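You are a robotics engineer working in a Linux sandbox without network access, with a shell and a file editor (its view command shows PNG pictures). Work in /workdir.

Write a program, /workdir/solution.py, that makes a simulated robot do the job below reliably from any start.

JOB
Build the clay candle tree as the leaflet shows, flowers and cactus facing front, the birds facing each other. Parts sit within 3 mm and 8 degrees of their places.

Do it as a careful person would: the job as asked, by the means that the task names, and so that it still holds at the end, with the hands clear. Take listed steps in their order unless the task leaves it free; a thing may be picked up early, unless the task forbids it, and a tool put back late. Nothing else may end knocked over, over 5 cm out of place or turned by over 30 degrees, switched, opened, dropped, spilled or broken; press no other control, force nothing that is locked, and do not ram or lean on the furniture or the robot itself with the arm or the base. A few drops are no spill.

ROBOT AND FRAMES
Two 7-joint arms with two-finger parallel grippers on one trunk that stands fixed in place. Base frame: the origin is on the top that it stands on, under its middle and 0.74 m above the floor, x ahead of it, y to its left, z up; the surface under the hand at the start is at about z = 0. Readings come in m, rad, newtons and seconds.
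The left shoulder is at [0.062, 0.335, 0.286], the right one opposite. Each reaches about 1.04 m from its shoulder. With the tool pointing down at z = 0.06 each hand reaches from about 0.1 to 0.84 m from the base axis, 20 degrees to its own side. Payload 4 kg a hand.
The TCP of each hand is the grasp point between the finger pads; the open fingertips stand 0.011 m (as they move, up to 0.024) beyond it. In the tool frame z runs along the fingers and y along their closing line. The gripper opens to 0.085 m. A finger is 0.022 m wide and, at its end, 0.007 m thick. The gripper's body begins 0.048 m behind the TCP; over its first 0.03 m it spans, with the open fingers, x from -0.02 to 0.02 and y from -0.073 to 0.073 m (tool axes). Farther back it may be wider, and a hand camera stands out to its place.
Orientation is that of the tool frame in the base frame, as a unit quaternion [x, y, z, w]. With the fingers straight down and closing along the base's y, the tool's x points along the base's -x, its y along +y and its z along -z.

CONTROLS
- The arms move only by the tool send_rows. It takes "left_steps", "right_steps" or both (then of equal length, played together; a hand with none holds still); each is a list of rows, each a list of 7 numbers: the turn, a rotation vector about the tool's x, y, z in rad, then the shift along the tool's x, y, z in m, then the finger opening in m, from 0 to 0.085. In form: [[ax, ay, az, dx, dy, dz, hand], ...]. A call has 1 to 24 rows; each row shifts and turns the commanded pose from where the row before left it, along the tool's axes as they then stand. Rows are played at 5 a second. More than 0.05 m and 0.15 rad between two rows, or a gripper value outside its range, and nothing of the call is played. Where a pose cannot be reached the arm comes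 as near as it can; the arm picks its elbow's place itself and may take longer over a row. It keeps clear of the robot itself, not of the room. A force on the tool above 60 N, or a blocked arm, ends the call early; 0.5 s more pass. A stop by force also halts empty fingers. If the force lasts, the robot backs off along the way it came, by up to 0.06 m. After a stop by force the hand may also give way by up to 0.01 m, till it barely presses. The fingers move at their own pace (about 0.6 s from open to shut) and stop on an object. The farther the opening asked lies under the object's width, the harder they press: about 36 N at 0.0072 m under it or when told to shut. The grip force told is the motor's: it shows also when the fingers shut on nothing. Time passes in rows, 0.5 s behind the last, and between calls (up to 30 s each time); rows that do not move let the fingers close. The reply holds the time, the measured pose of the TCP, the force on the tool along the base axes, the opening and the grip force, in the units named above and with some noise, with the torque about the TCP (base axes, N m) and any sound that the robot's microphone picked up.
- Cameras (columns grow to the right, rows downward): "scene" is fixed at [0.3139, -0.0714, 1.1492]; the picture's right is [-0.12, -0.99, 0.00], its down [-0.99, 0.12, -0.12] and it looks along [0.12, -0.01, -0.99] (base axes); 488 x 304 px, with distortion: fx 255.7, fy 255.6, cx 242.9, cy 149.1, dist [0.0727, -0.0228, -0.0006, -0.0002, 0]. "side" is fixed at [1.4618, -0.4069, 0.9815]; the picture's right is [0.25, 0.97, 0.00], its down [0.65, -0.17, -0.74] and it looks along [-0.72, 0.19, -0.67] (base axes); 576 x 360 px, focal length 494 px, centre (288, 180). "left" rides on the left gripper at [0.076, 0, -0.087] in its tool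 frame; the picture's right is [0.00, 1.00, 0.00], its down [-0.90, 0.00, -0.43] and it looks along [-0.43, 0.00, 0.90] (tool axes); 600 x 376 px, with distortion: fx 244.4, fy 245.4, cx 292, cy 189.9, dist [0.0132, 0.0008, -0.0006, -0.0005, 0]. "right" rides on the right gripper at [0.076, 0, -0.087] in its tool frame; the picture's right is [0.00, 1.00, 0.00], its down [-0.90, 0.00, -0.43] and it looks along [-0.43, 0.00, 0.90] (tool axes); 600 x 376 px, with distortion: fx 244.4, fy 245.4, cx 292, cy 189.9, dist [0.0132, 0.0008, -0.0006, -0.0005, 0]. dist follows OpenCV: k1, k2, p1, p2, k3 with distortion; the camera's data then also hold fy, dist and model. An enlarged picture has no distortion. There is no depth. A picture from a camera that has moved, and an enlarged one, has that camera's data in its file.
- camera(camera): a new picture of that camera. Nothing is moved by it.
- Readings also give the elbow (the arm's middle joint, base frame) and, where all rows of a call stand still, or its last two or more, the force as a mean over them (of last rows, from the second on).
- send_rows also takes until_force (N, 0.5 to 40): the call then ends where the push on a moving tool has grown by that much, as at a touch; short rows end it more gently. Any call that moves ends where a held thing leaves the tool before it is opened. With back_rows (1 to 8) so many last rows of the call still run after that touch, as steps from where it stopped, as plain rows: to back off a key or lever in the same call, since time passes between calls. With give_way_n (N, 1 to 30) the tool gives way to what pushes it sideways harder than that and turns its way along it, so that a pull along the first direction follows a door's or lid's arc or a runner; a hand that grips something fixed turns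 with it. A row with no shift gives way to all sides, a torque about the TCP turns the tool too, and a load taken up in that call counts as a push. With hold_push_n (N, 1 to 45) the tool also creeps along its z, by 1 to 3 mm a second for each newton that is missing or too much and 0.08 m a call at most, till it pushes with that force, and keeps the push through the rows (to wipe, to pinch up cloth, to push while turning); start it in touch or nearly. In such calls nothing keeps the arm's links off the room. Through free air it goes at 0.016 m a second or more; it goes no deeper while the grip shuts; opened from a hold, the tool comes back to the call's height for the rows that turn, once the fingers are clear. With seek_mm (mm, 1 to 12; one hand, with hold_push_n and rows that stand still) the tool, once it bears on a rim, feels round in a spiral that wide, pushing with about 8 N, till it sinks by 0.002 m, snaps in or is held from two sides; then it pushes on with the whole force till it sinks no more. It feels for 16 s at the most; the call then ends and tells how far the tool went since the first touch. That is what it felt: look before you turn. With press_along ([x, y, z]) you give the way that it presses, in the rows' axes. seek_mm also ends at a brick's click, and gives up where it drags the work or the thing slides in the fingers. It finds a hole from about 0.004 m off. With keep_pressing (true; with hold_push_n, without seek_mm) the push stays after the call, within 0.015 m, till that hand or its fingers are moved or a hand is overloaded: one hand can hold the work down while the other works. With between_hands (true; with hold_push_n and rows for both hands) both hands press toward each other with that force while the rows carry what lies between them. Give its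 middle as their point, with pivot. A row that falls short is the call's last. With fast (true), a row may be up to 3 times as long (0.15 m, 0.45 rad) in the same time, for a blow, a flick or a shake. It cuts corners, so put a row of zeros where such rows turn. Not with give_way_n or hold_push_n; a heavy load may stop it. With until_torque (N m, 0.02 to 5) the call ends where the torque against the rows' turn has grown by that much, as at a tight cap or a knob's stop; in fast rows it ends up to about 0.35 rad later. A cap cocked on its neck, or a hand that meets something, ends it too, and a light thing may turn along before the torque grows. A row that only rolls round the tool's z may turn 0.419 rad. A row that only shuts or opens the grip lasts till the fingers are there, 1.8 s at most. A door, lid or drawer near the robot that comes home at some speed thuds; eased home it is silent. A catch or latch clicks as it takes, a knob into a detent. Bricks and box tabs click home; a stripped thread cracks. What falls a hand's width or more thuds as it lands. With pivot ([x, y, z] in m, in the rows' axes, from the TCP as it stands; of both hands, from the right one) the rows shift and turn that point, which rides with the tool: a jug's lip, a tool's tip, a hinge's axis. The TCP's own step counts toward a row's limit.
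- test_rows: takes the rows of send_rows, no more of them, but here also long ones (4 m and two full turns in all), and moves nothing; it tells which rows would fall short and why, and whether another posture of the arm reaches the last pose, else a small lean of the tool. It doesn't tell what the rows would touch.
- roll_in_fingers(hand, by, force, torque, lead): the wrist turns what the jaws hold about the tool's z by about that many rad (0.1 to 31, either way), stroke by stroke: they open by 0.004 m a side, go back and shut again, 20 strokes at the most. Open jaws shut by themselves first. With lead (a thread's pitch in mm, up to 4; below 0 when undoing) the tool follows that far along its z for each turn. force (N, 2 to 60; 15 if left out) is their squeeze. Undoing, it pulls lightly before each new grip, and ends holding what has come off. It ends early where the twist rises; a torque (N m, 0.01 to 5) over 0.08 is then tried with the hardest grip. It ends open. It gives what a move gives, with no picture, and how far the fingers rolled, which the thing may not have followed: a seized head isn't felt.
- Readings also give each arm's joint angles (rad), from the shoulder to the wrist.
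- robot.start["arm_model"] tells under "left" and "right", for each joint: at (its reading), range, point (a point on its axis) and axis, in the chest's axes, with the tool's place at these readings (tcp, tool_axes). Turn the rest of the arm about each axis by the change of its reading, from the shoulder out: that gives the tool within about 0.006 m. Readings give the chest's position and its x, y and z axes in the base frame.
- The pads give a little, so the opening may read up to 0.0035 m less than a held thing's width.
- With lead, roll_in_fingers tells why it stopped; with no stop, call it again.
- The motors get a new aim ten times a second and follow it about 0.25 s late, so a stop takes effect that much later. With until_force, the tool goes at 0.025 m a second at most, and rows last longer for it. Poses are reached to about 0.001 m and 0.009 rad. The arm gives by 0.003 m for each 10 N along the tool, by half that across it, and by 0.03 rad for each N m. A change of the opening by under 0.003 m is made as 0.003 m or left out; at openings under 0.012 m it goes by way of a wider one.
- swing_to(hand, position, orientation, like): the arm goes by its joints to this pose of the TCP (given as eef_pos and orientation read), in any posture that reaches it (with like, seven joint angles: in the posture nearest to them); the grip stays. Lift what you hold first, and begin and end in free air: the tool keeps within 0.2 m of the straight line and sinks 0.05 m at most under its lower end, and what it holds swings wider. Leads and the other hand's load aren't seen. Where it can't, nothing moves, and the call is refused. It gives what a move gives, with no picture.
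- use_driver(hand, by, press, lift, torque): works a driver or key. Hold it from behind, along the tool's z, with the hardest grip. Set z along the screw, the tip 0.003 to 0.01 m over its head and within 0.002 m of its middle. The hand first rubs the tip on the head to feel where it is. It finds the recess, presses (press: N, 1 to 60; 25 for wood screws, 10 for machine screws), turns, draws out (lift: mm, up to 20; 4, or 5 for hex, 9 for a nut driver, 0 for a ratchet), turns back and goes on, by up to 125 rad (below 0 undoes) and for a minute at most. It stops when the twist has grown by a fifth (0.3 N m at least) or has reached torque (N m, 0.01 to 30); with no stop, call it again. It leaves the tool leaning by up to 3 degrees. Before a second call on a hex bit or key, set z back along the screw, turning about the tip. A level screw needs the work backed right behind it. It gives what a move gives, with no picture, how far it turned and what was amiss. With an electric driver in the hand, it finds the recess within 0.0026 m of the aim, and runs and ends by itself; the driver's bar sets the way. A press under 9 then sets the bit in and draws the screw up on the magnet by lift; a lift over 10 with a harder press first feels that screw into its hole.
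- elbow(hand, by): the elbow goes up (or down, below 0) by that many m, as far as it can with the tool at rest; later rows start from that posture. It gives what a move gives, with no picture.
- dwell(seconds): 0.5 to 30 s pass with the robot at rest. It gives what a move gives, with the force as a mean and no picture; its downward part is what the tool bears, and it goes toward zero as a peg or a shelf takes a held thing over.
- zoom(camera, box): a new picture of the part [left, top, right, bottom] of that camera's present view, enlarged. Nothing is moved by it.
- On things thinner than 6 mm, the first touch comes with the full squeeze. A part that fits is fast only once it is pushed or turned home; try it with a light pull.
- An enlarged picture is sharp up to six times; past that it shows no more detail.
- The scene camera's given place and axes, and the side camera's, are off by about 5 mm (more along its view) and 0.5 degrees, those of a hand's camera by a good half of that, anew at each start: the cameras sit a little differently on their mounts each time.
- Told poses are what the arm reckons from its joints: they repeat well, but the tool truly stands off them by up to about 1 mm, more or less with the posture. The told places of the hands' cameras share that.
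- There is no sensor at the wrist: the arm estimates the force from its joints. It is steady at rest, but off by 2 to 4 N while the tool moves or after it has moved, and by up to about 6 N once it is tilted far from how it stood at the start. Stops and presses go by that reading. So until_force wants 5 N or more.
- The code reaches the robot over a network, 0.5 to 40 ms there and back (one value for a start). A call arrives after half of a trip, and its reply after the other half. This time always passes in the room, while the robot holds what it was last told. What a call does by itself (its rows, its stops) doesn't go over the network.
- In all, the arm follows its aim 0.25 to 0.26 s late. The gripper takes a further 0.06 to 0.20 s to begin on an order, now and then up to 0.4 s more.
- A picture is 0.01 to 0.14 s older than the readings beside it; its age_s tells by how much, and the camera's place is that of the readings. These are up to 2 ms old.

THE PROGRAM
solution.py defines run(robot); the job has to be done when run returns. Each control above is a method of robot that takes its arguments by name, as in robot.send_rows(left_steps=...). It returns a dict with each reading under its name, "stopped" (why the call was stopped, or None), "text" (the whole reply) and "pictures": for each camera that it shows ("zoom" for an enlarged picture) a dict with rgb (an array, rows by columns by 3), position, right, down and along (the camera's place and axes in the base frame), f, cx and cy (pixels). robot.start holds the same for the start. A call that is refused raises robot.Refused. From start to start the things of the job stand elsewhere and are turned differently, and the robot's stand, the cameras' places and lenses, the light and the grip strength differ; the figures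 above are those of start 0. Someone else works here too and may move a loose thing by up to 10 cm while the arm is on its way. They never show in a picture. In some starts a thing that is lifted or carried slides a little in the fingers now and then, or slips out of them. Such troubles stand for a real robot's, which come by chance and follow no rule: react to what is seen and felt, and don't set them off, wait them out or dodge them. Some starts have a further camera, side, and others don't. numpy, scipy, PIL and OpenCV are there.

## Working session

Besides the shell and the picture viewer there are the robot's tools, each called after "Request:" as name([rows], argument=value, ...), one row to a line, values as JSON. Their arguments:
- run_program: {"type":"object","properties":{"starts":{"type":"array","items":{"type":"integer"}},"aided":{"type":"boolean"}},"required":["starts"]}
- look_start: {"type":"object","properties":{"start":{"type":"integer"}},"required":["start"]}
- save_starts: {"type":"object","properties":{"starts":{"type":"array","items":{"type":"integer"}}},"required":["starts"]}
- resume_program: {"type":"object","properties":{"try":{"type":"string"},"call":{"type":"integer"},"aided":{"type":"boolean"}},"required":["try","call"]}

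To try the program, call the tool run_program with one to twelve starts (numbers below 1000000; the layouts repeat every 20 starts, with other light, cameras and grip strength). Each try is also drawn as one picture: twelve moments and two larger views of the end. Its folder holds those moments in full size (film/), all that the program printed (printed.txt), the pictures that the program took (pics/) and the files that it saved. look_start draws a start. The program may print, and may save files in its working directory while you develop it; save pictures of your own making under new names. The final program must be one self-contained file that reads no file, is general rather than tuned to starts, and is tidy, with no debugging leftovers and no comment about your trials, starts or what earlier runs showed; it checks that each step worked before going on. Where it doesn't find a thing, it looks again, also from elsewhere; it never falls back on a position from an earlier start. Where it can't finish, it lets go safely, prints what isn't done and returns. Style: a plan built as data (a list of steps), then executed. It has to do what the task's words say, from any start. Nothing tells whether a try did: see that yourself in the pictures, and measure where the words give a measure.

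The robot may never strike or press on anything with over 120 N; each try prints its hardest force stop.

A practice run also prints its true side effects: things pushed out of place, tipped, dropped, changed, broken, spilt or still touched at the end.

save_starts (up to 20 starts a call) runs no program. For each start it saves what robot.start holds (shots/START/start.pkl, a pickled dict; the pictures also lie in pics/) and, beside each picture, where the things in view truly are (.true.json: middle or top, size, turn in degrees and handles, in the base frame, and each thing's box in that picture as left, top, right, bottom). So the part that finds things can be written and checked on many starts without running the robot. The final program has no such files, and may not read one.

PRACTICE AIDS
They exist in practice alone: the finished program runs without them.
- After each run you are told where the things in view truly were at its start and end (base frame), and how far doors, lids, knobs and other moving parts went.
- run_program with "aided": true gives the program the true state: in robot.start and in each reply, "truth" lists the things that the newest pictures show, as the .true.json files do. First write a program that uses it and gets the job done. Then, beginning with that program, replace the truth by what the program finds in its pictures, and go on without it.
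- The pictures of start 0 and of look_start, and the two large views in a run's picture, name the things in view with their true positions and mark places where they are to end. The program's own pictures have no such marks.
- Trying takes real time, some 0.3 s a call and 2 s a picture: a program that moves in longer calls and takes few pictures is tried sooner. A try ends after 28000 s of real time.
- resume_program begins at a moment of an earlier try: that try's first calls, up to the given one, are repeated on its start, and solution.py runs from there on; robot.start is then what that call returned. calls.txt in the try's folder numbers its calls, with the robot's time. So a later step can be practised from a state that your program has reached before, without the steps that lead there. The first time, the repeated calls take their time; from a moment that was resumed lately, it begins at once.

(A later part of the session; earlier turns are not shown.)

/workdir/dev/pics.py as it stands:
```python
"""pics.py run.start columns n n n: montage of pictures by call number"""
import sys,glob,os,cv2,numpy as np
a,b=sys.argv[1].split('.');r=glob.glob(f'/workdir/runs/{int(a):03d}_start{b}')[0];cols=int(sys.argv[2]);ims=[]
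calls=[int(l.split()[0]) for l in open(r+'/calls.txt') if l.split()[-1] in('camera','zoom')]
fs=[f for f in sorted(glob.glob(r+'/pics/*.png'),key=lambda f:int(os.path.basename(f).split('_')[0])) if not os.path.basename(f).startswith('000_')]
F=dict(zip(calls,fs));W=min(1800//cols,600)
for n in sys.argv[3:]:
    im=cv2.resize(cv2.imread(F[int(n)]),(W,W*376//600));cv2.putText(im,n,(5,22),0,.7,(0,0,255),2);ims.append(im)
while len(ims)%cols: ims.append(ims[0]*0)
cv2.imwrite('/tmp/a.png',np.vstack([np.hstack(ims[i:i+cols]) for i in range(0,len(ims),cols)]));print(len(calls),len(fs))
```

View /tmp/a.png

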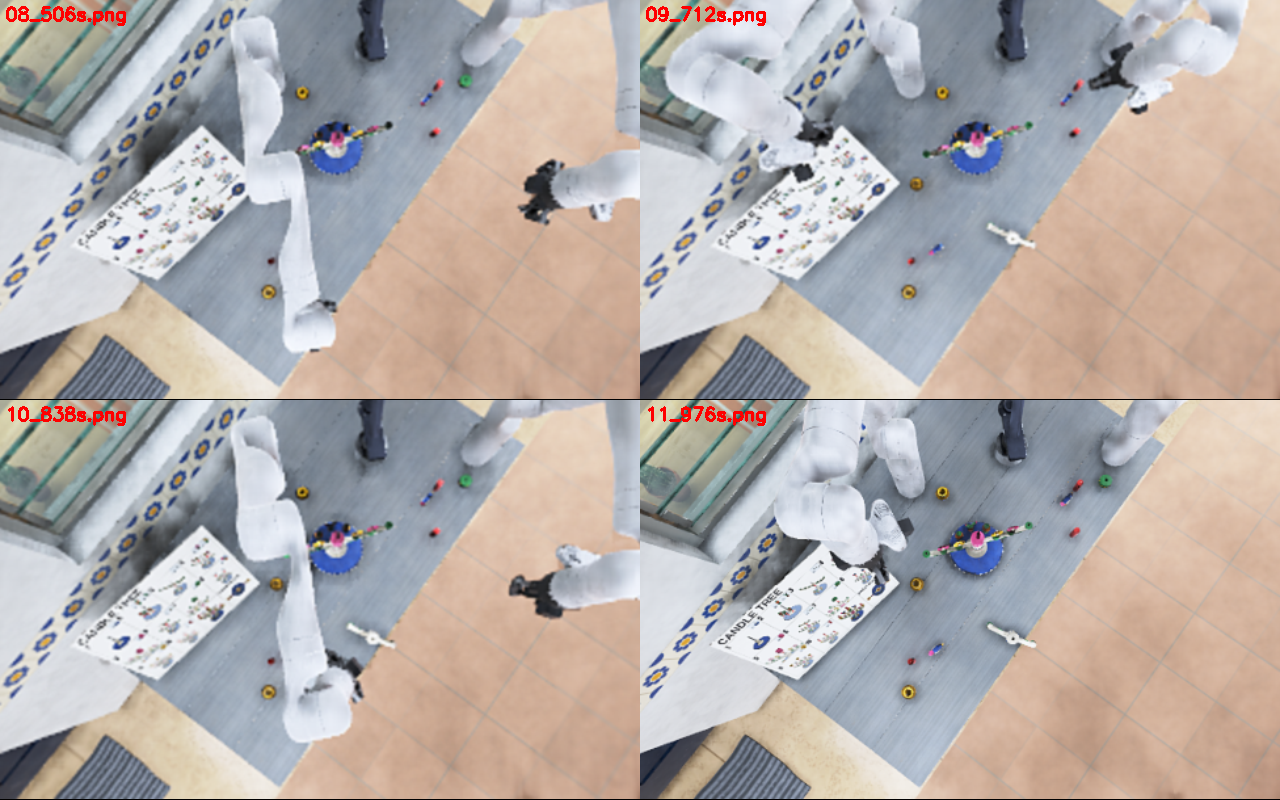

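```bash
cd /workdir && ./py dev/pics.py 33.142 4 301 305 306 309 310 313 316 317 319 320 322 324 325 327 329 332
```

```text
219 219
```

View /tmp/a.png

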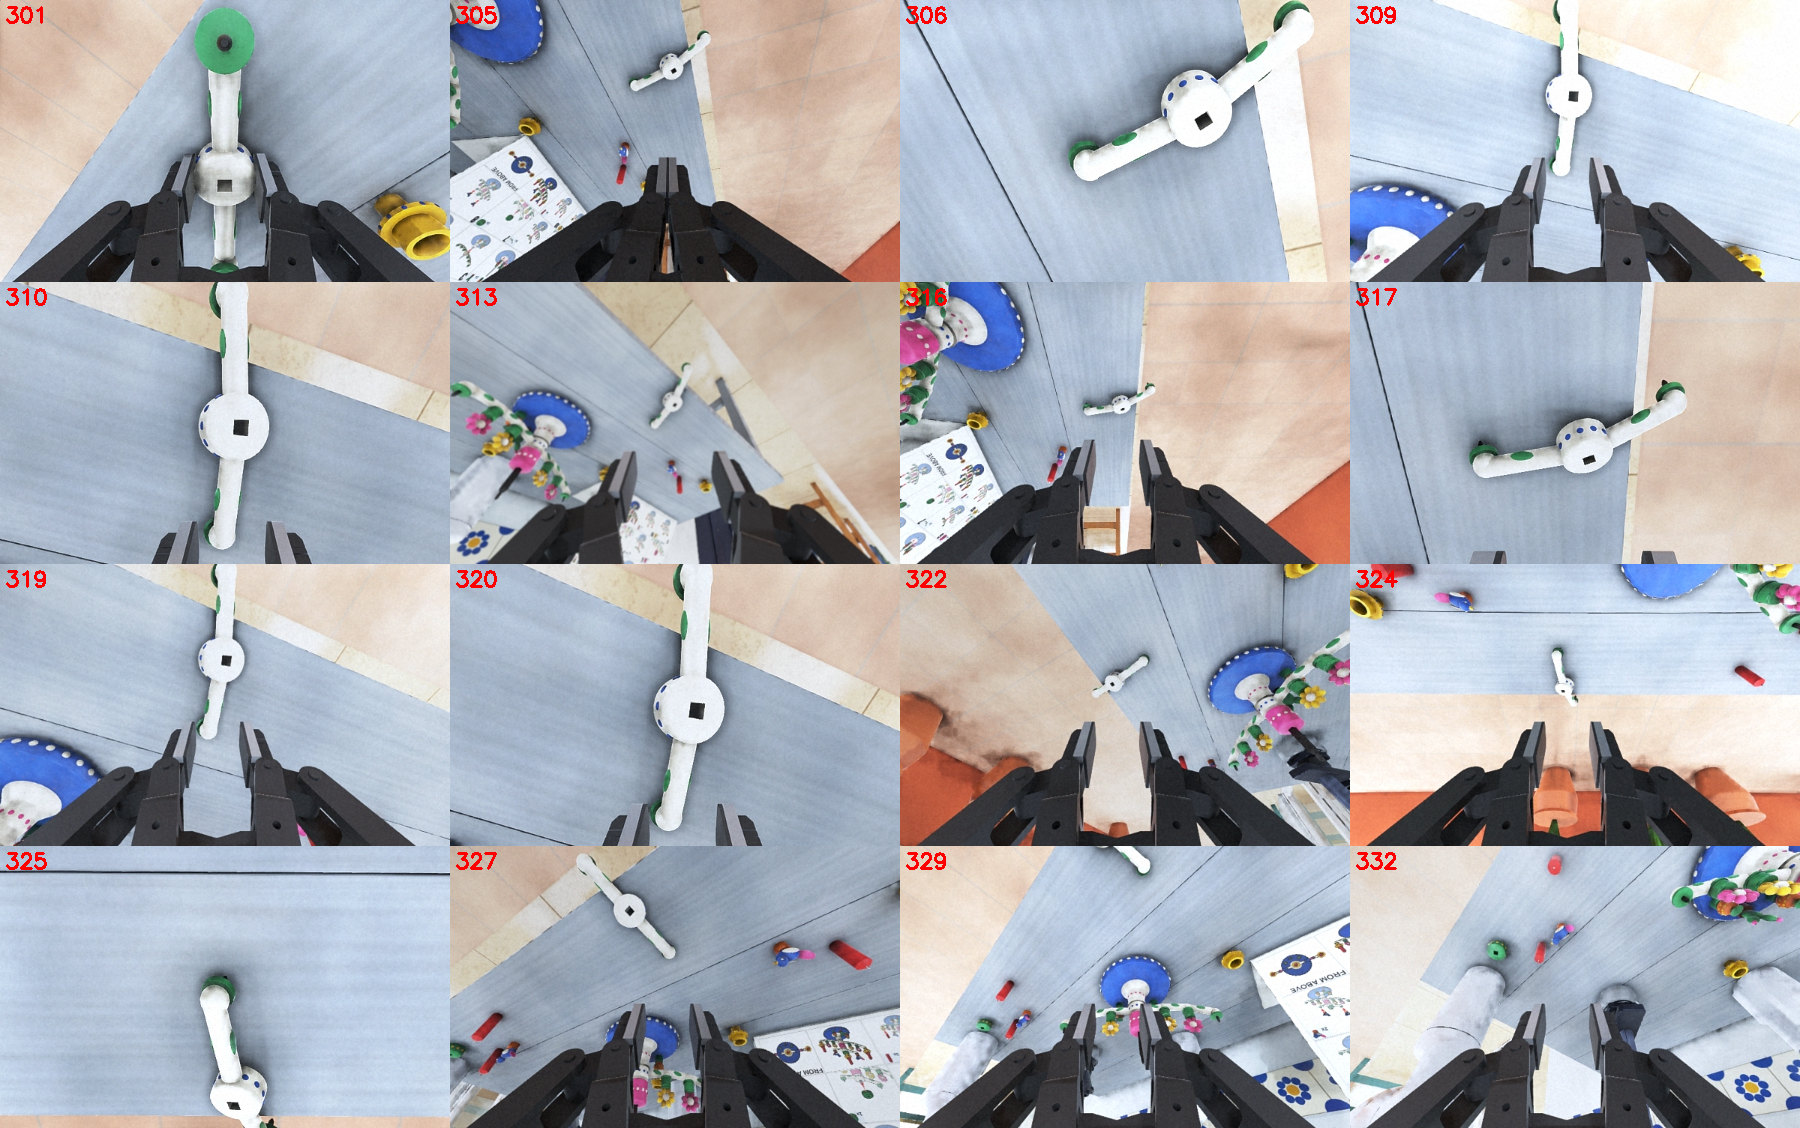

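```bash
cd /workdir && for d in runs/0*; do n=${d##*/}; r=${n:0:3}; [ $((10#$r)) -lt 13 ] && continue; if grep -qs "slipped out" $d/printed.txt $d/log.txt; then k=$(grep -s -B3 "SETBACK the part slipped" $d/log.txt | grep -o "miss [a-z_]*\[[^]]*\]" | tr '\n' ' '); echo "$n | $k | $(grep -v '^\s*$' $d/printed.txt | tail -1 | cut -c1-50)"; fi; done; ls -d runs/0{1[3-9],2,3}* | wc -l; sed -n 1,60p dev/drop.py
```

```text
016_start45 | miss cup[400,-150]  | not done: right cup, top candle, left candle, righ
016_start47 | miss long_bough[449,-94]  | not done: long bough, left yellow flower, right ye
017_start61 | miss yellow_flower[493,-279]  | not done: right yellow flower, left pink flower, r
017_start62 | miss pineapple[130,37] miss short_bead[152,277]  | not done: short bead, left bird, right bird, top c
017_start63 | miss short_bough[388,-159]  | not done: short bough, short bead, left bird, righ
017_start64 | miss pineapple[347,96] miss tall_bead[385,-257]  | not done: cactus
017_start66 | miss pink_flower[220,-66]  | not done: right pink flower, tall bead, short boug
017_start67 | miss short_bough[663,-251] miss short_bead[152,-73]  | not done: short bead, left bird, right bird, top c
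017_start68 | miss short_bough[392,-103]  | not done: right pink flower, short bough, short be
017_start70 | miss pineapple[578,472] miss tall_bead[176,-47]  | not done: right candle
018_start1 | miss bird[648,-474] miss pink_flower[504,-192] miss long_bough[467,-16] miss short_bough[681,-226] miss candle[645,-191] miss pineapple[538,-85] miss yellow_flower[395,54]  | not done: cactus, left pineapple, right pineapple,
018_start2 | miss yellow_flower[654,-190] miss short_bead[478,-13] miss pineapple[443,23] miss tall_bead[547,-226] miss pink_flower[511,-260] miss bird[582,-261] miss candle[581,-261]  | not done: cactus, left pineapple, right pineapple,
018_start3 | miss bird[513,-196] miss pink_flower[407,51] miss candle[443,16] miss cactus[301,86] miss long_bough[655,-338] miss short_bead[266,192] miss short_bough[266,51] miss tall_bead[231,16]  | not done: cactus, left pineapple, right pineapple,
018_start4 | miss long_bough[545,-219]  | not done: cactus, left pineapple, right pineapple,
018_start6 | miss short_bough[689,-515]  | not done: cactus, left pineapple, right pineapple,
018_start7 | miss pineapple[664,-408] miss cactus[341,119] miss long_bough[413,-22] miss short_bough[627,-161] miss yellow_flower[520,-127] miss candle[449,-57] miss bird[413,-22]  | not done: cactus, left pineapple, right pineapple,
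019_start21 | miss long_bough[614,-509] miss tall_bead[472,-438] miss bird[614,-368] miss short_bead[119,-156] miss pineapple[155,-120] miss cactus[331,56]  | not done: cactus, left pineapple, right pineapple,
019_start22 | miss long_bough[187,-300] miss short_bead[506,-404] miss cup[505,-405] miss tall_bead[504,-334] miss cactus[-27,-162] miss yellow_flower[184,-18] miss pink_flower[612,-510] miss pineapple[469,-227] miss candle[183,53] miss bird[469,-228]  | not done: cactus, left pineapple, right pineapple,
019_start23 | miss bird[513,-256] miss bird[458,-114] miss cup[478,-291] miss short_bead[620,-362] miss tall_bead[478,-292] miss long_bough[655,-397] miss candle[478,-221] miss cactus[584,-326] miss pineapple[267,-8] miss yellow_flower[231,26] miss short_bough[549,-292]  | not done: cactus, left pineapple, right pineapple,
019_start24 | miss candle[230,-50] miss bird[659,-541] miss yellow_flower[518,-543] miss pineapple[231,-50] miss pink_flower[482,-508] miss cup[481,-296] miss tall_bead[195,-15] miss short_bead[231,-51] miss cactus[553,-507] miss short_bough[554,-507]  | not done: cactus, left pineapple, right pineapple,
019_start26 | miss short_bead[648,-397] miss long_bough[647,-468] miss candle[473,-288] miss short_bough[507,-324] miss pineapple[647,-398] miss bird[297,-250] miss tall_bead[86,-175] miss yellow_flower[88,-105] miss cup[404,-216] miss pink_flower[474,-218] miss cactus[474,-218]  | not done: cactus, left pineapple, right pineapple,
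019_start27 | miss tall_bead[89,-126] miss short_bough[513,-550] miss candle[337,-91] miss pink_flower[690,-444] miss yellow_flower[160,-196] miss short_bead[160,-56] miss pineapple[619,-372] miss cup[125,-161] miss bird[513,-408] miss cactus[302,-55]  | not done: cactus, left pineapple, right pineapple,
020_start84 | miss tall_bead[394,-252]  | not done: tall bead, short bough, short bead, left
020_start89 | miss tall_bead[396,-278] miss cup[588,-253]  | the candle tree is built
020_start99 | miss long_bough[440,49] miss short_bough[642,-196]  | the candle tree is built
023_start102 |  | the candle tree is built
023_start104 |  | the candle tree is built
030_start133 |  | the candle tree is built
030_start134 |  | the candle tree is built
033_start142 |  | not done: short bough, short bead, left bird, righ
117

_DROPS = {}
_b_init, _swing = Builder.__init__, Body.swing
def _init2(self, robot):
    _b_init(self, robot)
    rng = np.random.default_rng(int(abs(robot.start["pictures"]["scene"]["position"][0]) * 1e6))
    kinds = [k for k in KIT if k is not FOOT]
    for i in rng.choice(len(kinds), _NDROPS, replace=False):
        steps = [s for s in PLAN if s.kind is kinds[i]]
        _DROPS[steps[rng.integers(len(steps))].name] = max(rng.uniform(-0.3, 1), 0)
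    _log("NOTE drops", *[f"{k}:{v:.1f}" for k, v in _DROPS.items()])
def _swing2(self, arm, goal):
    if arm.load and _ST.get("drop") is not None:
        share = _ST.pop("drop")
        if share > 0.1:
            _swing(self, arm, arm.joints + share * (goal - arm.joints))
        _log("NOTE DROP", arm.load.kind.name, _f(arm.load.pose[:3, 3] / MM, 0))
        self.robot.send_rows(**{arm.side + "_steps": [[0] * 6 + [arm.width * MM + 0.006]] * 3})
        self.follow(arm, [arm.aim])
    _swing(self, arm, goal)
Builder.__init__, Body.swing = _init2, _swing2
_wrap(Builder, "add", before=lambda s, step: _ST.update(drop=_DROPS.pop(step.name, None)))
```

```bash
cd /workdir && cmp solution.py dev/final_v3.txt && wc -l solution.py && ls runs | tail -15 && cat dev/ends.py && ./py dev/ends.py 33
```

```text
2403 solution.py
030_start135
031_start129
032_start129
033_start136
033_start137
033_start138
033_start139
033_start140
033_start141
033_start142
033_start143
033_start144
033_start145
033_start146
033_start147
"""ends.py run: the last whole-tree zoom of each try"""
import sys,glob,os,json,cv2,numpy as np
ims=[]
for r in sorted(glob.glob(f'/workdir/runs/{int(sys.argv[1]):03d}_start*'),key=lambda r:int(r.split('start')[-1].split('_')[0])):
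    fs=sorted(glob.glob(r+'/pics/*.png'),key=lambda f:int(os.path.basename(f).split('_')[0]))
    zs=[f for f in fs if 'zoom' in f]
    z=next((f for f in zs[::-1] if json.load(open(f[:-3]+'json')).get('f',0)<620),zs[-1])
    im=cv2.resize(cv2.imread(z),(480,300));cv2.putText(im,r.split('start')[-1],(5,22),0,.7,(0,0,255),2);ims.append(im)
while len(ims)%4: ims.append(ims[0]*0)
cv2.imwrite('/tmp/a.png',np.vstack([np.hstack(ims[i:i+4]) for i in range(0,len(ims),4)]))
```

View /tmp/a.png

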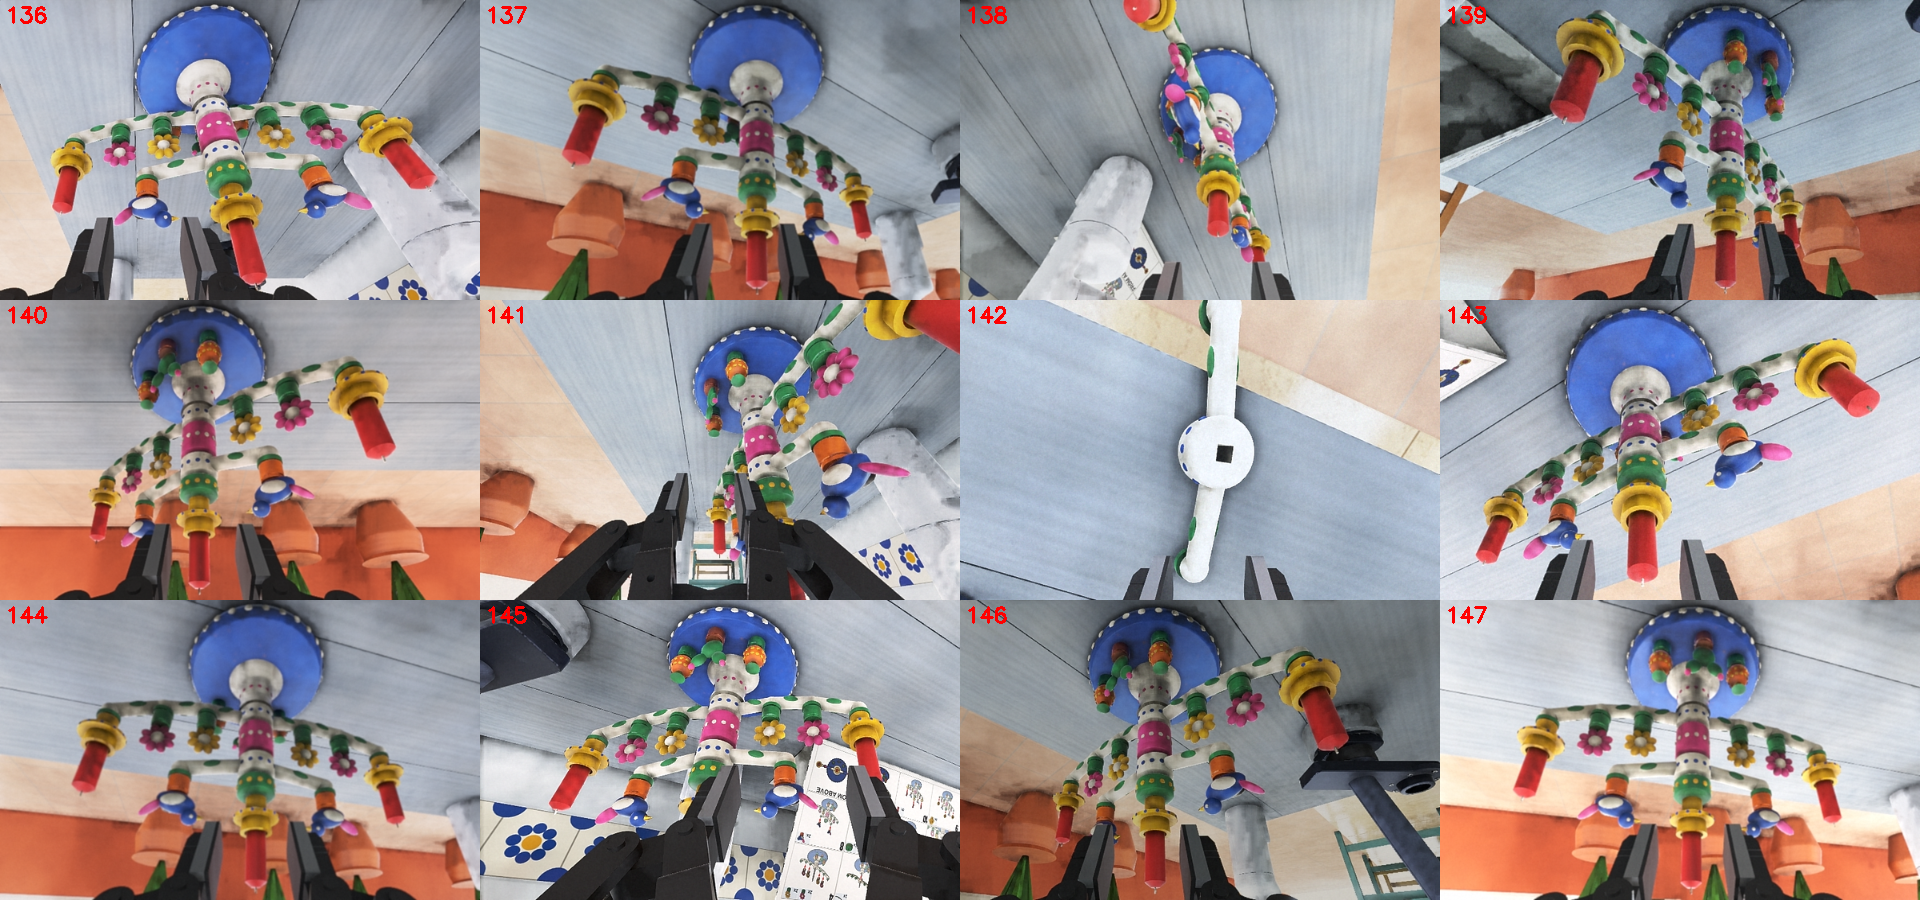

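```bash
cd /workdir && cat dev/ends3.py && ./py dev/ends3.py 33 138 141 && ls runs/033_start138 runs/033_start138/film
```

```text
"""ends3.py run start...: the last 12 pictures of each try, one block each"""
import sys,glob,os,cv2,numpy as np
rows=[]
for s in sys.argv[2:]:
    r=glob.glob(f'/workdir/runs/{int(sys.argv[1]):03d}_start{s}')[0]
    fs=sorted(glob.glob(r+'/pics/*.png'),key=lambda f:int(os.path.basename(f).split('_')[0]))[-12:]
    ims=[]
    for f in fs:
        im=cv2.resize(cv2.imread(f),(320,200));cv2.putText(im,s+':'+os.path.basename(f)[:3],(5,18),0,.55,(0,0,255),2);ims.append(im)
    rows+= [np.hstack(ims[:6]),np.hstack(ims[6:])]
cv2.imwrite('/tmp/a.png',np.vstack(rows))
runs/033_start138:
calls.txt
film
film.png
pics
printed.txt
solution.py

runs/033_start138/film:
00_0s.png
01_25s.png
02_71s.png
03_100s.png
04_129s.png
05_182s.png
06_268s.png
07_341s.png
08_424s.png
09_524s.png
10_724s.png
11_839s.png
```

View /tmp/a.png

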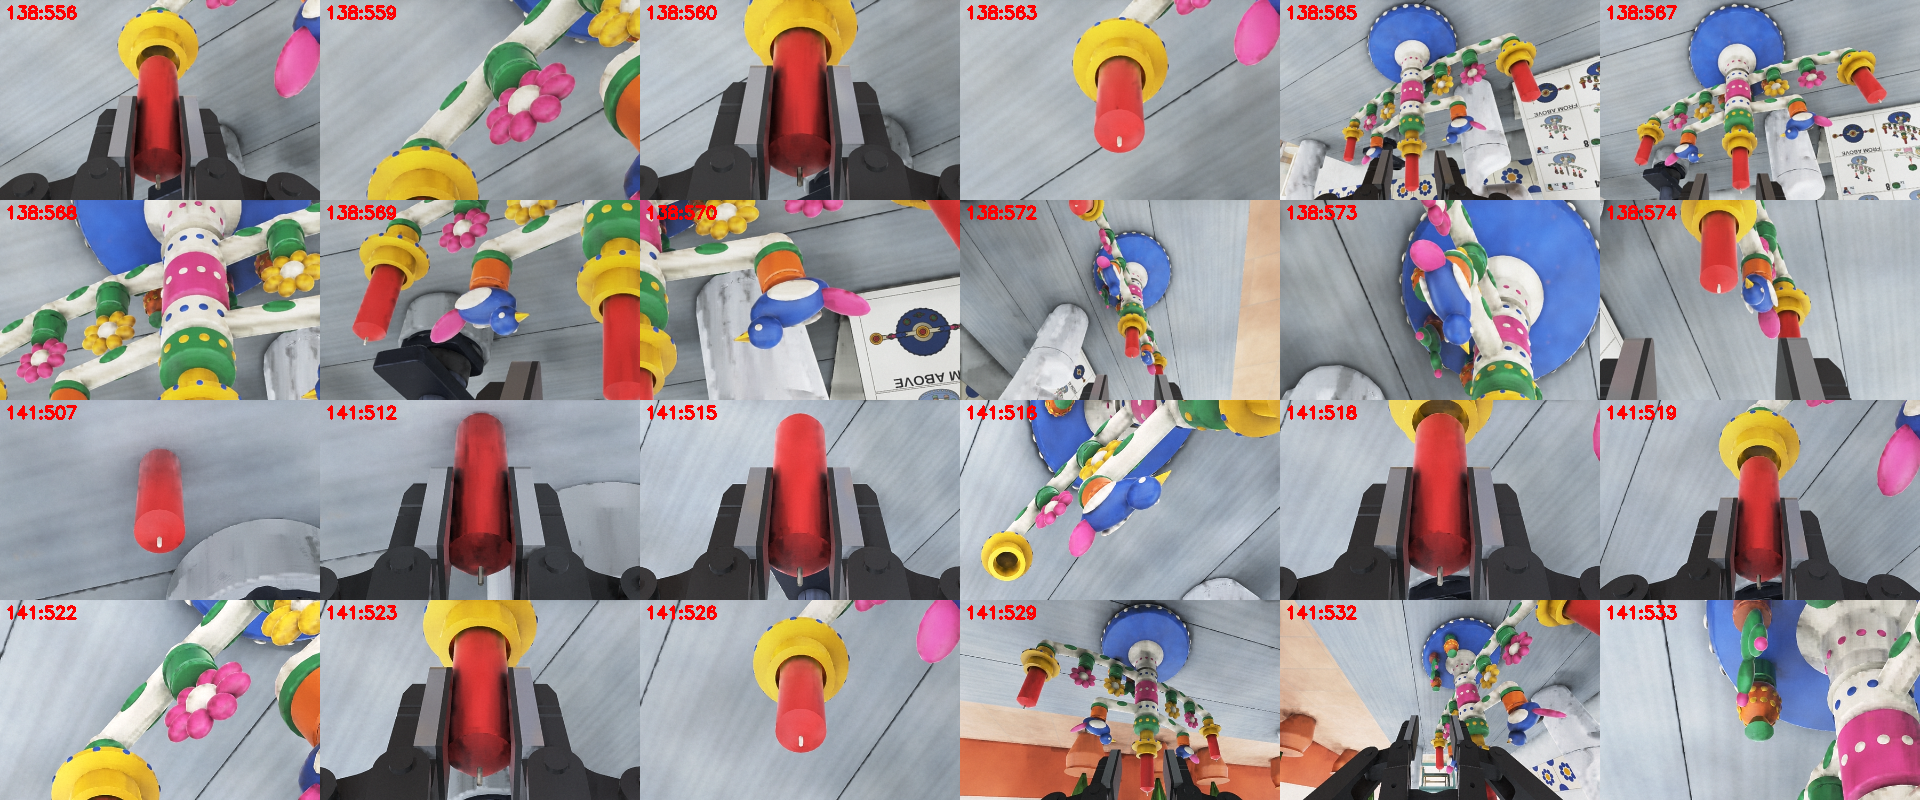

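```bash
cd /workdir && wc -l src/* && cat src/90_builder.py
```

```text
    98 src/00_head.py
    76 src/10_solids.py
   259 src/20_kit.py
   225 src/30_view.py
   182 src/40_measure.py
   132 src/50_arm.py
   297 src/60_world.py
   346 src/70_paths.py
   196 src/80_body.py
   251 src/85_survey.py
   341 src/90_builder.py
  2403 total


# ---------------------------------------------------------------- building

HOVER, DROP, SIDESTEP = 4 * MM, 0.3 * MM, 0.06
TRIES, ADJUSTMENTS, MOVES_ASIDE = 9, 2, 3

# Where a part is tried in turn if it does not go on: ahead and across (mm), and turned (degrees).
PIN_PROBES = [(0, 0, 0), (1.8, 0, 0), (-1.8, 0, 0), (1, 1.6, 0), (-1, -1.6, 0), (-1, 1.6, 0), (1, -1.6, 0)]
ROD_PROBES = [(0, 0, 0), (0, 0, 5), (0, 0, -5), (1.5, 0, 10), (-1.5, 0, -10)]


class Builder:
    """Works through the plan."""

    def __init__(self, robot):
        self.body = Body(robot)
        self.eyes = Surveyor(self.body)
        self.world, self.arms = self.body.world, self.body.arms

    # ------------------------------------------------------------ taking

    def site_of(self, part, frame, most=None):
        """The site of a part that is to be taken: in its best grip and from above, if that leaves room."""
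        if lean_of(frame) < UPRIGHT:
            choices = [holds_of(part.kind, grip) for grip in range(len(part.kind.grips))]
        else:
            choices = side_holds(part.kind, frame) + [bare_holds(part.kind, frame)]
        for holds, sidestep in itertools.product(choices[:most], (0, SIDESTEP)):
            site = Site(self.world, part, frame, holds, self.arms, sidestep=sidestep)
            if best_ways(site):
                break
        return site

    def hemmed_in(self, part, frame):
        """Whether the growing tree will leave little room to take a part from this pose."""
        if lean_of(frame) > UPRIGHT or gap_between(frame, self.world.built["foot"].pose)[0] > 0.26:
            return False
        turn = max(number for number, step in enumerate(PLAN) if step.kind is part.kind)
        site = Site(self.world.grown(PLAN[:turn]), part, frame, holds_of(part.kind), self.arms)
        ways = best_ways(site)
        return not ways or site.room(ways[0]) < FINGER_ROOM + 2 * MM

    def approach(self, part, *goal):
        """Brings an open hand over a part, in a hold that also suits the site of its `goal`."""
        arm = ways = None
        for _ in range(5):
            if not ways:
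                site = self.site_of(part, part.pose)
                ways = best_ways(site, *goal)
            if not ways:
                raise Setback(f"there is no way to take the {part.kind.name}")
            way, opening = ways[0], (ways[0].hold.width + OPENING_PLAY) * MM
            if way.arm is arm and effort(arm.joints, way.posture) < 0.4:
                self.body.grip(arm, opening)
                self.body.settle(arm, way.top)
                return way
            arm = way.arm
            self.body.grip(arm, min(opening, arm.asked))
            self.body.travel(arm, *[way.posture for way in ways])
            self.body.grip(arm, opening)
            self.eyes.relocate(arm, part)
            still = np.less(gap_between(site.frame, part.pose), (4 * MM, 6 * DEG)).all()
            here = Site(self.world, part, part.pose, [way.hold], [arm], 0, site.sidestep, [way.posture[2]])
            ways = still and best_ways(here, *goal)
        raise Setback(f"the {part.kind.name} does not keep still")

    def pinch(self, part, *goal):
        """Closes a hand on a part and returns its arm."""
        way = self.approach(part, *goal)
        arm = way.arm
        arm.width, arm.clear_height = way.hold.width, arm.aim[2, 3]
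        stopped = self.body.straight(arm, way.porch, until_force=8)
        if not stopped and gap_between(way.porch, way.tool)[0] > MM:
            arm.porch, stopped = way.porch, self.body.straight(arm, way.tool, until_force=8)
        if not stopped and gap_between(arm.tool, way.tool)[0] < 4 * MM:
            self.body.grip(arm, 0)
            if abs(arm.opening - arm.width * MM) < 4 * MM and self.eyes.note_load(arm, part):
                return arm
        arm.shunned.append(way.posture)
        self.world.upset = True
        self.let_go(arm, arm.width)
        raise Setback(f"the fingers did not get hold of the {part.kind.name}")

    def pick(self, part, *goal):
        arm = self.pinch(part, *goal)
        arm.load = part
        self.body.rise(arm)
        return arm

    def let_go(self, arm, width):
        arm.load = None
        self.body.grip(arm, (width + OPENING_PLAY) * MM)
        self.body.rise(arm)

    # ------------------------------------------------------------ setting down

    def bring(self, arm, frame, turns, width, depth=0.0):
        """Takes the load to high over a pose, in one of these turns, however it slides on the way.

        The result tells whether it is still known how the load sits in the fingers.
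        """
        for _ in range(3):
            planned = arm.in_hand
            ways = best_ways(Site(self.world, arm.load, frame, holds_now(arm, turns, [width]), [arm], depth))
            if not ways:
                raise Setback(f"there is no way to set the {arm.load.kind.name} down")
            self.body.travel(arm, ways[0].posture)
            known = self.eyes.check_load(arm)
            if np.less(gap_between(planned, arm.in_hand), (2.5 * MM, 4 * DEG)).all():
                break
        arm.clear_height = arm.aim[2, 3]
        return known

    def suits(self, part, frame, goal):
        """Whether a part that is left in this pose can be taken on from there."""
        if lean_of(frame) > UPRIGHT:
            return best_ways(self.site_of(part, frame, 1))
        standing = flattened(frame)
        return not self.hemmed_in(part, standing) and best_ways(self.site_of(part, standing), *goal)

    def put_down(self, arm, *goal):
        """Sets the load on a free part of the table, so that it can be taken from there to `goal`."""
        part, holds = arm.load, holds_now(arm, [0], range(arm.width, 73, 7))
        rests = [rest for _, rest in rests_in(part.kind, inverse(arm.in_hand), arm.width)]
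        taken = arm.as_taken[2]
        rests.append(shifted(taken, -taken[:3, 3] * (1, 1, 0)))
        for frame in (frame for rest in rests for frame in stands_for(self.world, arm, rest)[:20]):
            ways = best_ways(Site(self.world, part, frame, holds, [arm]))
            if ways and not arm.mistrust(ways[0].posture) and self.suits(part, frame, goal):
                break
        else:
            raise Setback(f"there is no place for the {part.kind.name}")
        width = ways[0].hold.width
        if self.bring(arm, frame, [0], width):
            self.world.notice(self.body.wide(arm.side))
        others = Obstacles(self.world, [other.points() for other in self.world.parts if other is not part])
        if others.room(apply(frame, part.kind.points), 0.01).min() < 0.01:
            raise Setback("the place is taken")
        tool = frame @ inverse(arm.in_hand)
        self.body.settle(arm, raised(tool, arm.clear_height - tool[2, 3]))
        self.body.straight(arm, tool, 4 * MM, until_force=7)
        self.let_go(arm, width)
        part.pose, part.worth = flattened(part.pose) if part.upright() else part.pose, 0
        self.eyes.relocate(arm, part)

    def over_seat(self, arm, height, probe=(0, 0, 0)):
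        """The pose of the tool that holds the load so high over its seat."""
        part, (*aside, turn) = arm.load, probe
        seat = part.kind.nearest_alike(self.world.seat(part.step), part.pose)
        frame = seat @ pose(UP * height, UP * turn * DEG)
        return shifted(frame @ inverse(arm.in_hand), level_with(arm.tool)[:3, :2] @ aside * MM)

    def lower(self, arm, probe):
        """Lowers the load onto its seat, and tells whether it got there.

        Where it binds, the hand goes on down from where the pin or the rod has led it. Far out on
        the long bough it may press only lightly, or the tree would tip.
        """
        part, depth = arm.load, arm.load.step.depth * MM
        seat = self.world.seat(part.step)
        far_out = np.linalg.norm((seat - self.world.built["foot"].pose)[:2, 3]) > 0.12
        home, height = self.over_seat(arm, 0, probe), depth
        for _ in range(8):
            entering = depth - height < 0.02 < depth - 0.01
            goal = raised(home, depth - 0.024 if entering else DROP)
            stride = 1.5 * MM if depth - height < 0.02 else 4 * MM
            stopped = self.body.straight(arm, goal, stride, until_force=5 if far_out else 8)
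            before, height = height, apply(inverse(seat), part.pose[:3, 3])[2]
            if height < 4 * MM:
                return not (far_out and self.eyes.bough_yields(arm))
            if stopped and (height > depth - 6 * MM or before - height < 1.5 * MM):
                break
            if stopped:
                home = shifted(home, (arm.tool - home)[:3, 3] * (1, 1, 0))
        return False

    def seat_load(self, arm):
        """Measures the tree and the load against each other, and sets the load on its seat."""
        part, step = arm.load, arm.load.step
        base, depth = self.world.built[step.base], step.depth * MM
        overview = self.eyes.past_load(arm, np.r_[base.points(), self.world.built["foot"].points()])
        self.eyes.measure_tree([overview], base)
        self.world.notice(overview)
        for probe in ROD_PROBES if depth > 0.02 else PIN_PROBES:
            self.body.settle(arm, self.over_seat(arm, depth + HOVER))
            if not self.eyes.check_load(arm):
                break
            near = base.points()[np.linalg.norm(base.points() - part.pose[:3, 3], axis=1) < 0.04]
            self.eyes.measure_tree([overview, self.eyes.past_load(arm, np.r_[part.points(), near])], base)
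            self.body.settle(arm, self.over_seat(arm, depth + HOVER / 2, probe))
            if self.lower(arm, probe):
                self.eyes.check_load(arm)
                return
            self.body.straight(arm, self.over_seat(arm, depth + HOVER, probe))
        raise Setback(f"the {part.kind.name} does not go on")

    def leave_straight(self, arm, part):
        """Leads a seated part, and with it the bough under it, to where it belongs, and lets go."""
        change = self.world.straightening(part)
        if gap_between(part.pose, change @ part.pose)[0] < 0.7 * MM:
            change = np.eye(4)
        frame = change @ part.pose @ yawed(-self.world.off_turn(part))
        if not np.less(gap_between(part.pose, frame), (0.7 * MM, 1.5 * DEG)).all():
            self.body.straight(arm, frame @ inverse(part.pose) @ arm.aim, 2 * MM, until_force=8)
            self.world.move(part.base, change @ part.base.pose)
            self.world.move(part, frame)
        self.let_go(arm, arm.width)
        part.state = DOUBTFUL
        self.eyes.judge(part, self.body.enlarged(arm.side, part.points(), 4))
        part.state = RIGHT if part.state == RIGHT else DOUBTFUL

    def place(self, arm, step):
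        part, symmetry = arm.load, step.kind.symmetry
        turns = range(0, 360, 360 // symmetry if symmetry else 15)
        part.step = step
        if not self.bring(arm, self.world.seat(step), turns, arm.width, step.depth * MM):
            raise Setback(f"the {part.kind.name} has shifted too far in the fingers")
        try:
            self.seat_load(arm)
        except Setback:
            if arm.load is None:  # it has slipped out right over its seat, and may well be on it
                self.world.parts.append(self.world.missed.pop())
                self.world.build_in(part, step)
            raise
        arm.load = None
        self.world.build_in(part, step)
        self.leave_straight(arm, part)

    # ------------------------------------------------------------ the work

    def add(self, step):
        """Builds a step's part in; or first stands one up anew, if none can go straight there."""
        self.eyes.search(step.kind)
        seat = self.world.seat(step)
        parts = sorted(self.world.loose(step.kind), key=lambda part: gap_between(part.pose, seat)[0])
        options = []
        for part in parts:
            site = self.site_of(part, part.pose)
            goal = Site(self.world, part, seat, holds_of(step.kind), self.arms, step.depth * MM)
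            if part.upright() and best_ways(site, goal):
                return self.place(self.pick(part, goal), step)
            options.append((part, site, goal))
        for part, site, goal in options:
            if best_ways(site) and best_ways(goal):
                return self.put_down(self.pick(part), goal)
        return self.make_room(part, part.pose if best_ways(goal) else seat, part)

    def make_room(self, part, frame, kept=None):
        """Moves away the loose part, other than `kept`, that stands nearest to a pose of this one."""
        own = cKDTree(apply(frame, part.kind.points))
        others = [other for other in self.world.loose() if other is not kept]
        gaps = {other: own.query(other.points())[0].min() for other in others}
        for other in sorted(gaps, key=gaps.get):
            if gaps[other] < 0.06 and best_ways(self.site_of(other, other.pose)):
                return self.put_down(self.pick(other))
        self.eyes.explore(part.middle(), 0.28, self.arms)
        raise Setback(f"there is no room to move the {part.kind.name}")

    def in_the_way(self):
        """The parts to be moved before the long bough goes on, as they could hardly be taken later."""
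        later = {step.kind for step in PLAN if step.base != "foot" or step.place[2] > TRUNK_TOP}
        return [part for part in self.world.loose() if "long bough" not in self.world.built
                and part.kind in later and part.worth > GOOD_WORTH and self.hemmed_in(part, part.pose)]

    def adjust(self, step):
        part = self.world.built[step.name]
        self.leave_straight(self.pinch(part), part)
        self.world.doubt_all()

    def clear_up(self):
        """Deals with all that an earlier setback has left behind."""
        for arm in self.arms:
            self.body.rise(arm)
        if self.world.tree_astray:
            self.eyes.find_tree()
        for arm in self.arms:
            if arm.load:
                self.put_down(arm)
        self.eyes.look_for_missed()

    def attempt(self, action, *arguments):
        """Carries out an action and tells whether it went without a setback.

        A refused call counts as one, and so does a sum that breaks down on a useless picture.
        """
        try:
            action(*arguments)
        except (Setback, self.body.robot.Refused, ValueError) as setback:
            print(f"setback: {setback}")
            return False
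        return True

    def work(self):
        """Takes the first step that is not done, again and again, and at last looks over the whole tree."""
        tries, adjusted, reviewed = Counter(), Counter(), False
        if not any(self.attempt(self.eyes.get_ready) for _ in range(TRIES)):
            return
        while any(self.attempt(self.clear_up) for _ in range(TRIES)):
            built = self.world.built
            step = next((step for step in PLAN if step.name not in built
                         or built[step.name].state == CROOKED and adjusted[step.name] < ADJUSTMENTS), None)
            if step is None and reviewed or step and tries[step.name] == TRIES:
                return
            part = next((part for part in self.in_the_way() if tries[part] < MOVES_ASIDE), None)
            if step is None:
                self.world.doubt_all()
                reviewed = True
            elif part:
                tries[part] += 1
                self.attempt(self.make_room, part, part.pose)
            elif step.name in built:
                adjusted[step.name] += 1
                self.attempt(self.adjust, step)
            else:
                tries[step.name] += 1
                if self.attempt(self.add, step):
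                    self.body.forgive()

    def withdraw(self, arm):
        """Empties a hand, at worst by setting its load down right where it is, and takes it off the tree."""
        self.body.rise(arm)
        for _ in range(3):
            if arm.load:
                self.attempt(self.put_down, arm)
        if arm.load:
            arm.clear_height = arm.aim[2, 3]
            self.body.straight(arm, raised(arm.aim, -arm.load.points()[:, 2].min()), 4 * MM, until_force=6)
            self.let_go(arm, arm.width)
        if self.world.built:
            self.body.park(arm, 0.12, np.array([part.middle() for part in self.world.built.values()]))


def run(robot):
    builder = Builder(robot)
    builder.work()
    for arm in builder.arms:
        builder.attempt(builder.withdraw, arm)
    built = builder.world.built
    undone = [step.name for step in PLAN if step.name not in built or built[step.name].state != RIGHT]
    print("not done: " + ", ".join(undone) if undone else "the candle tree is built")
```

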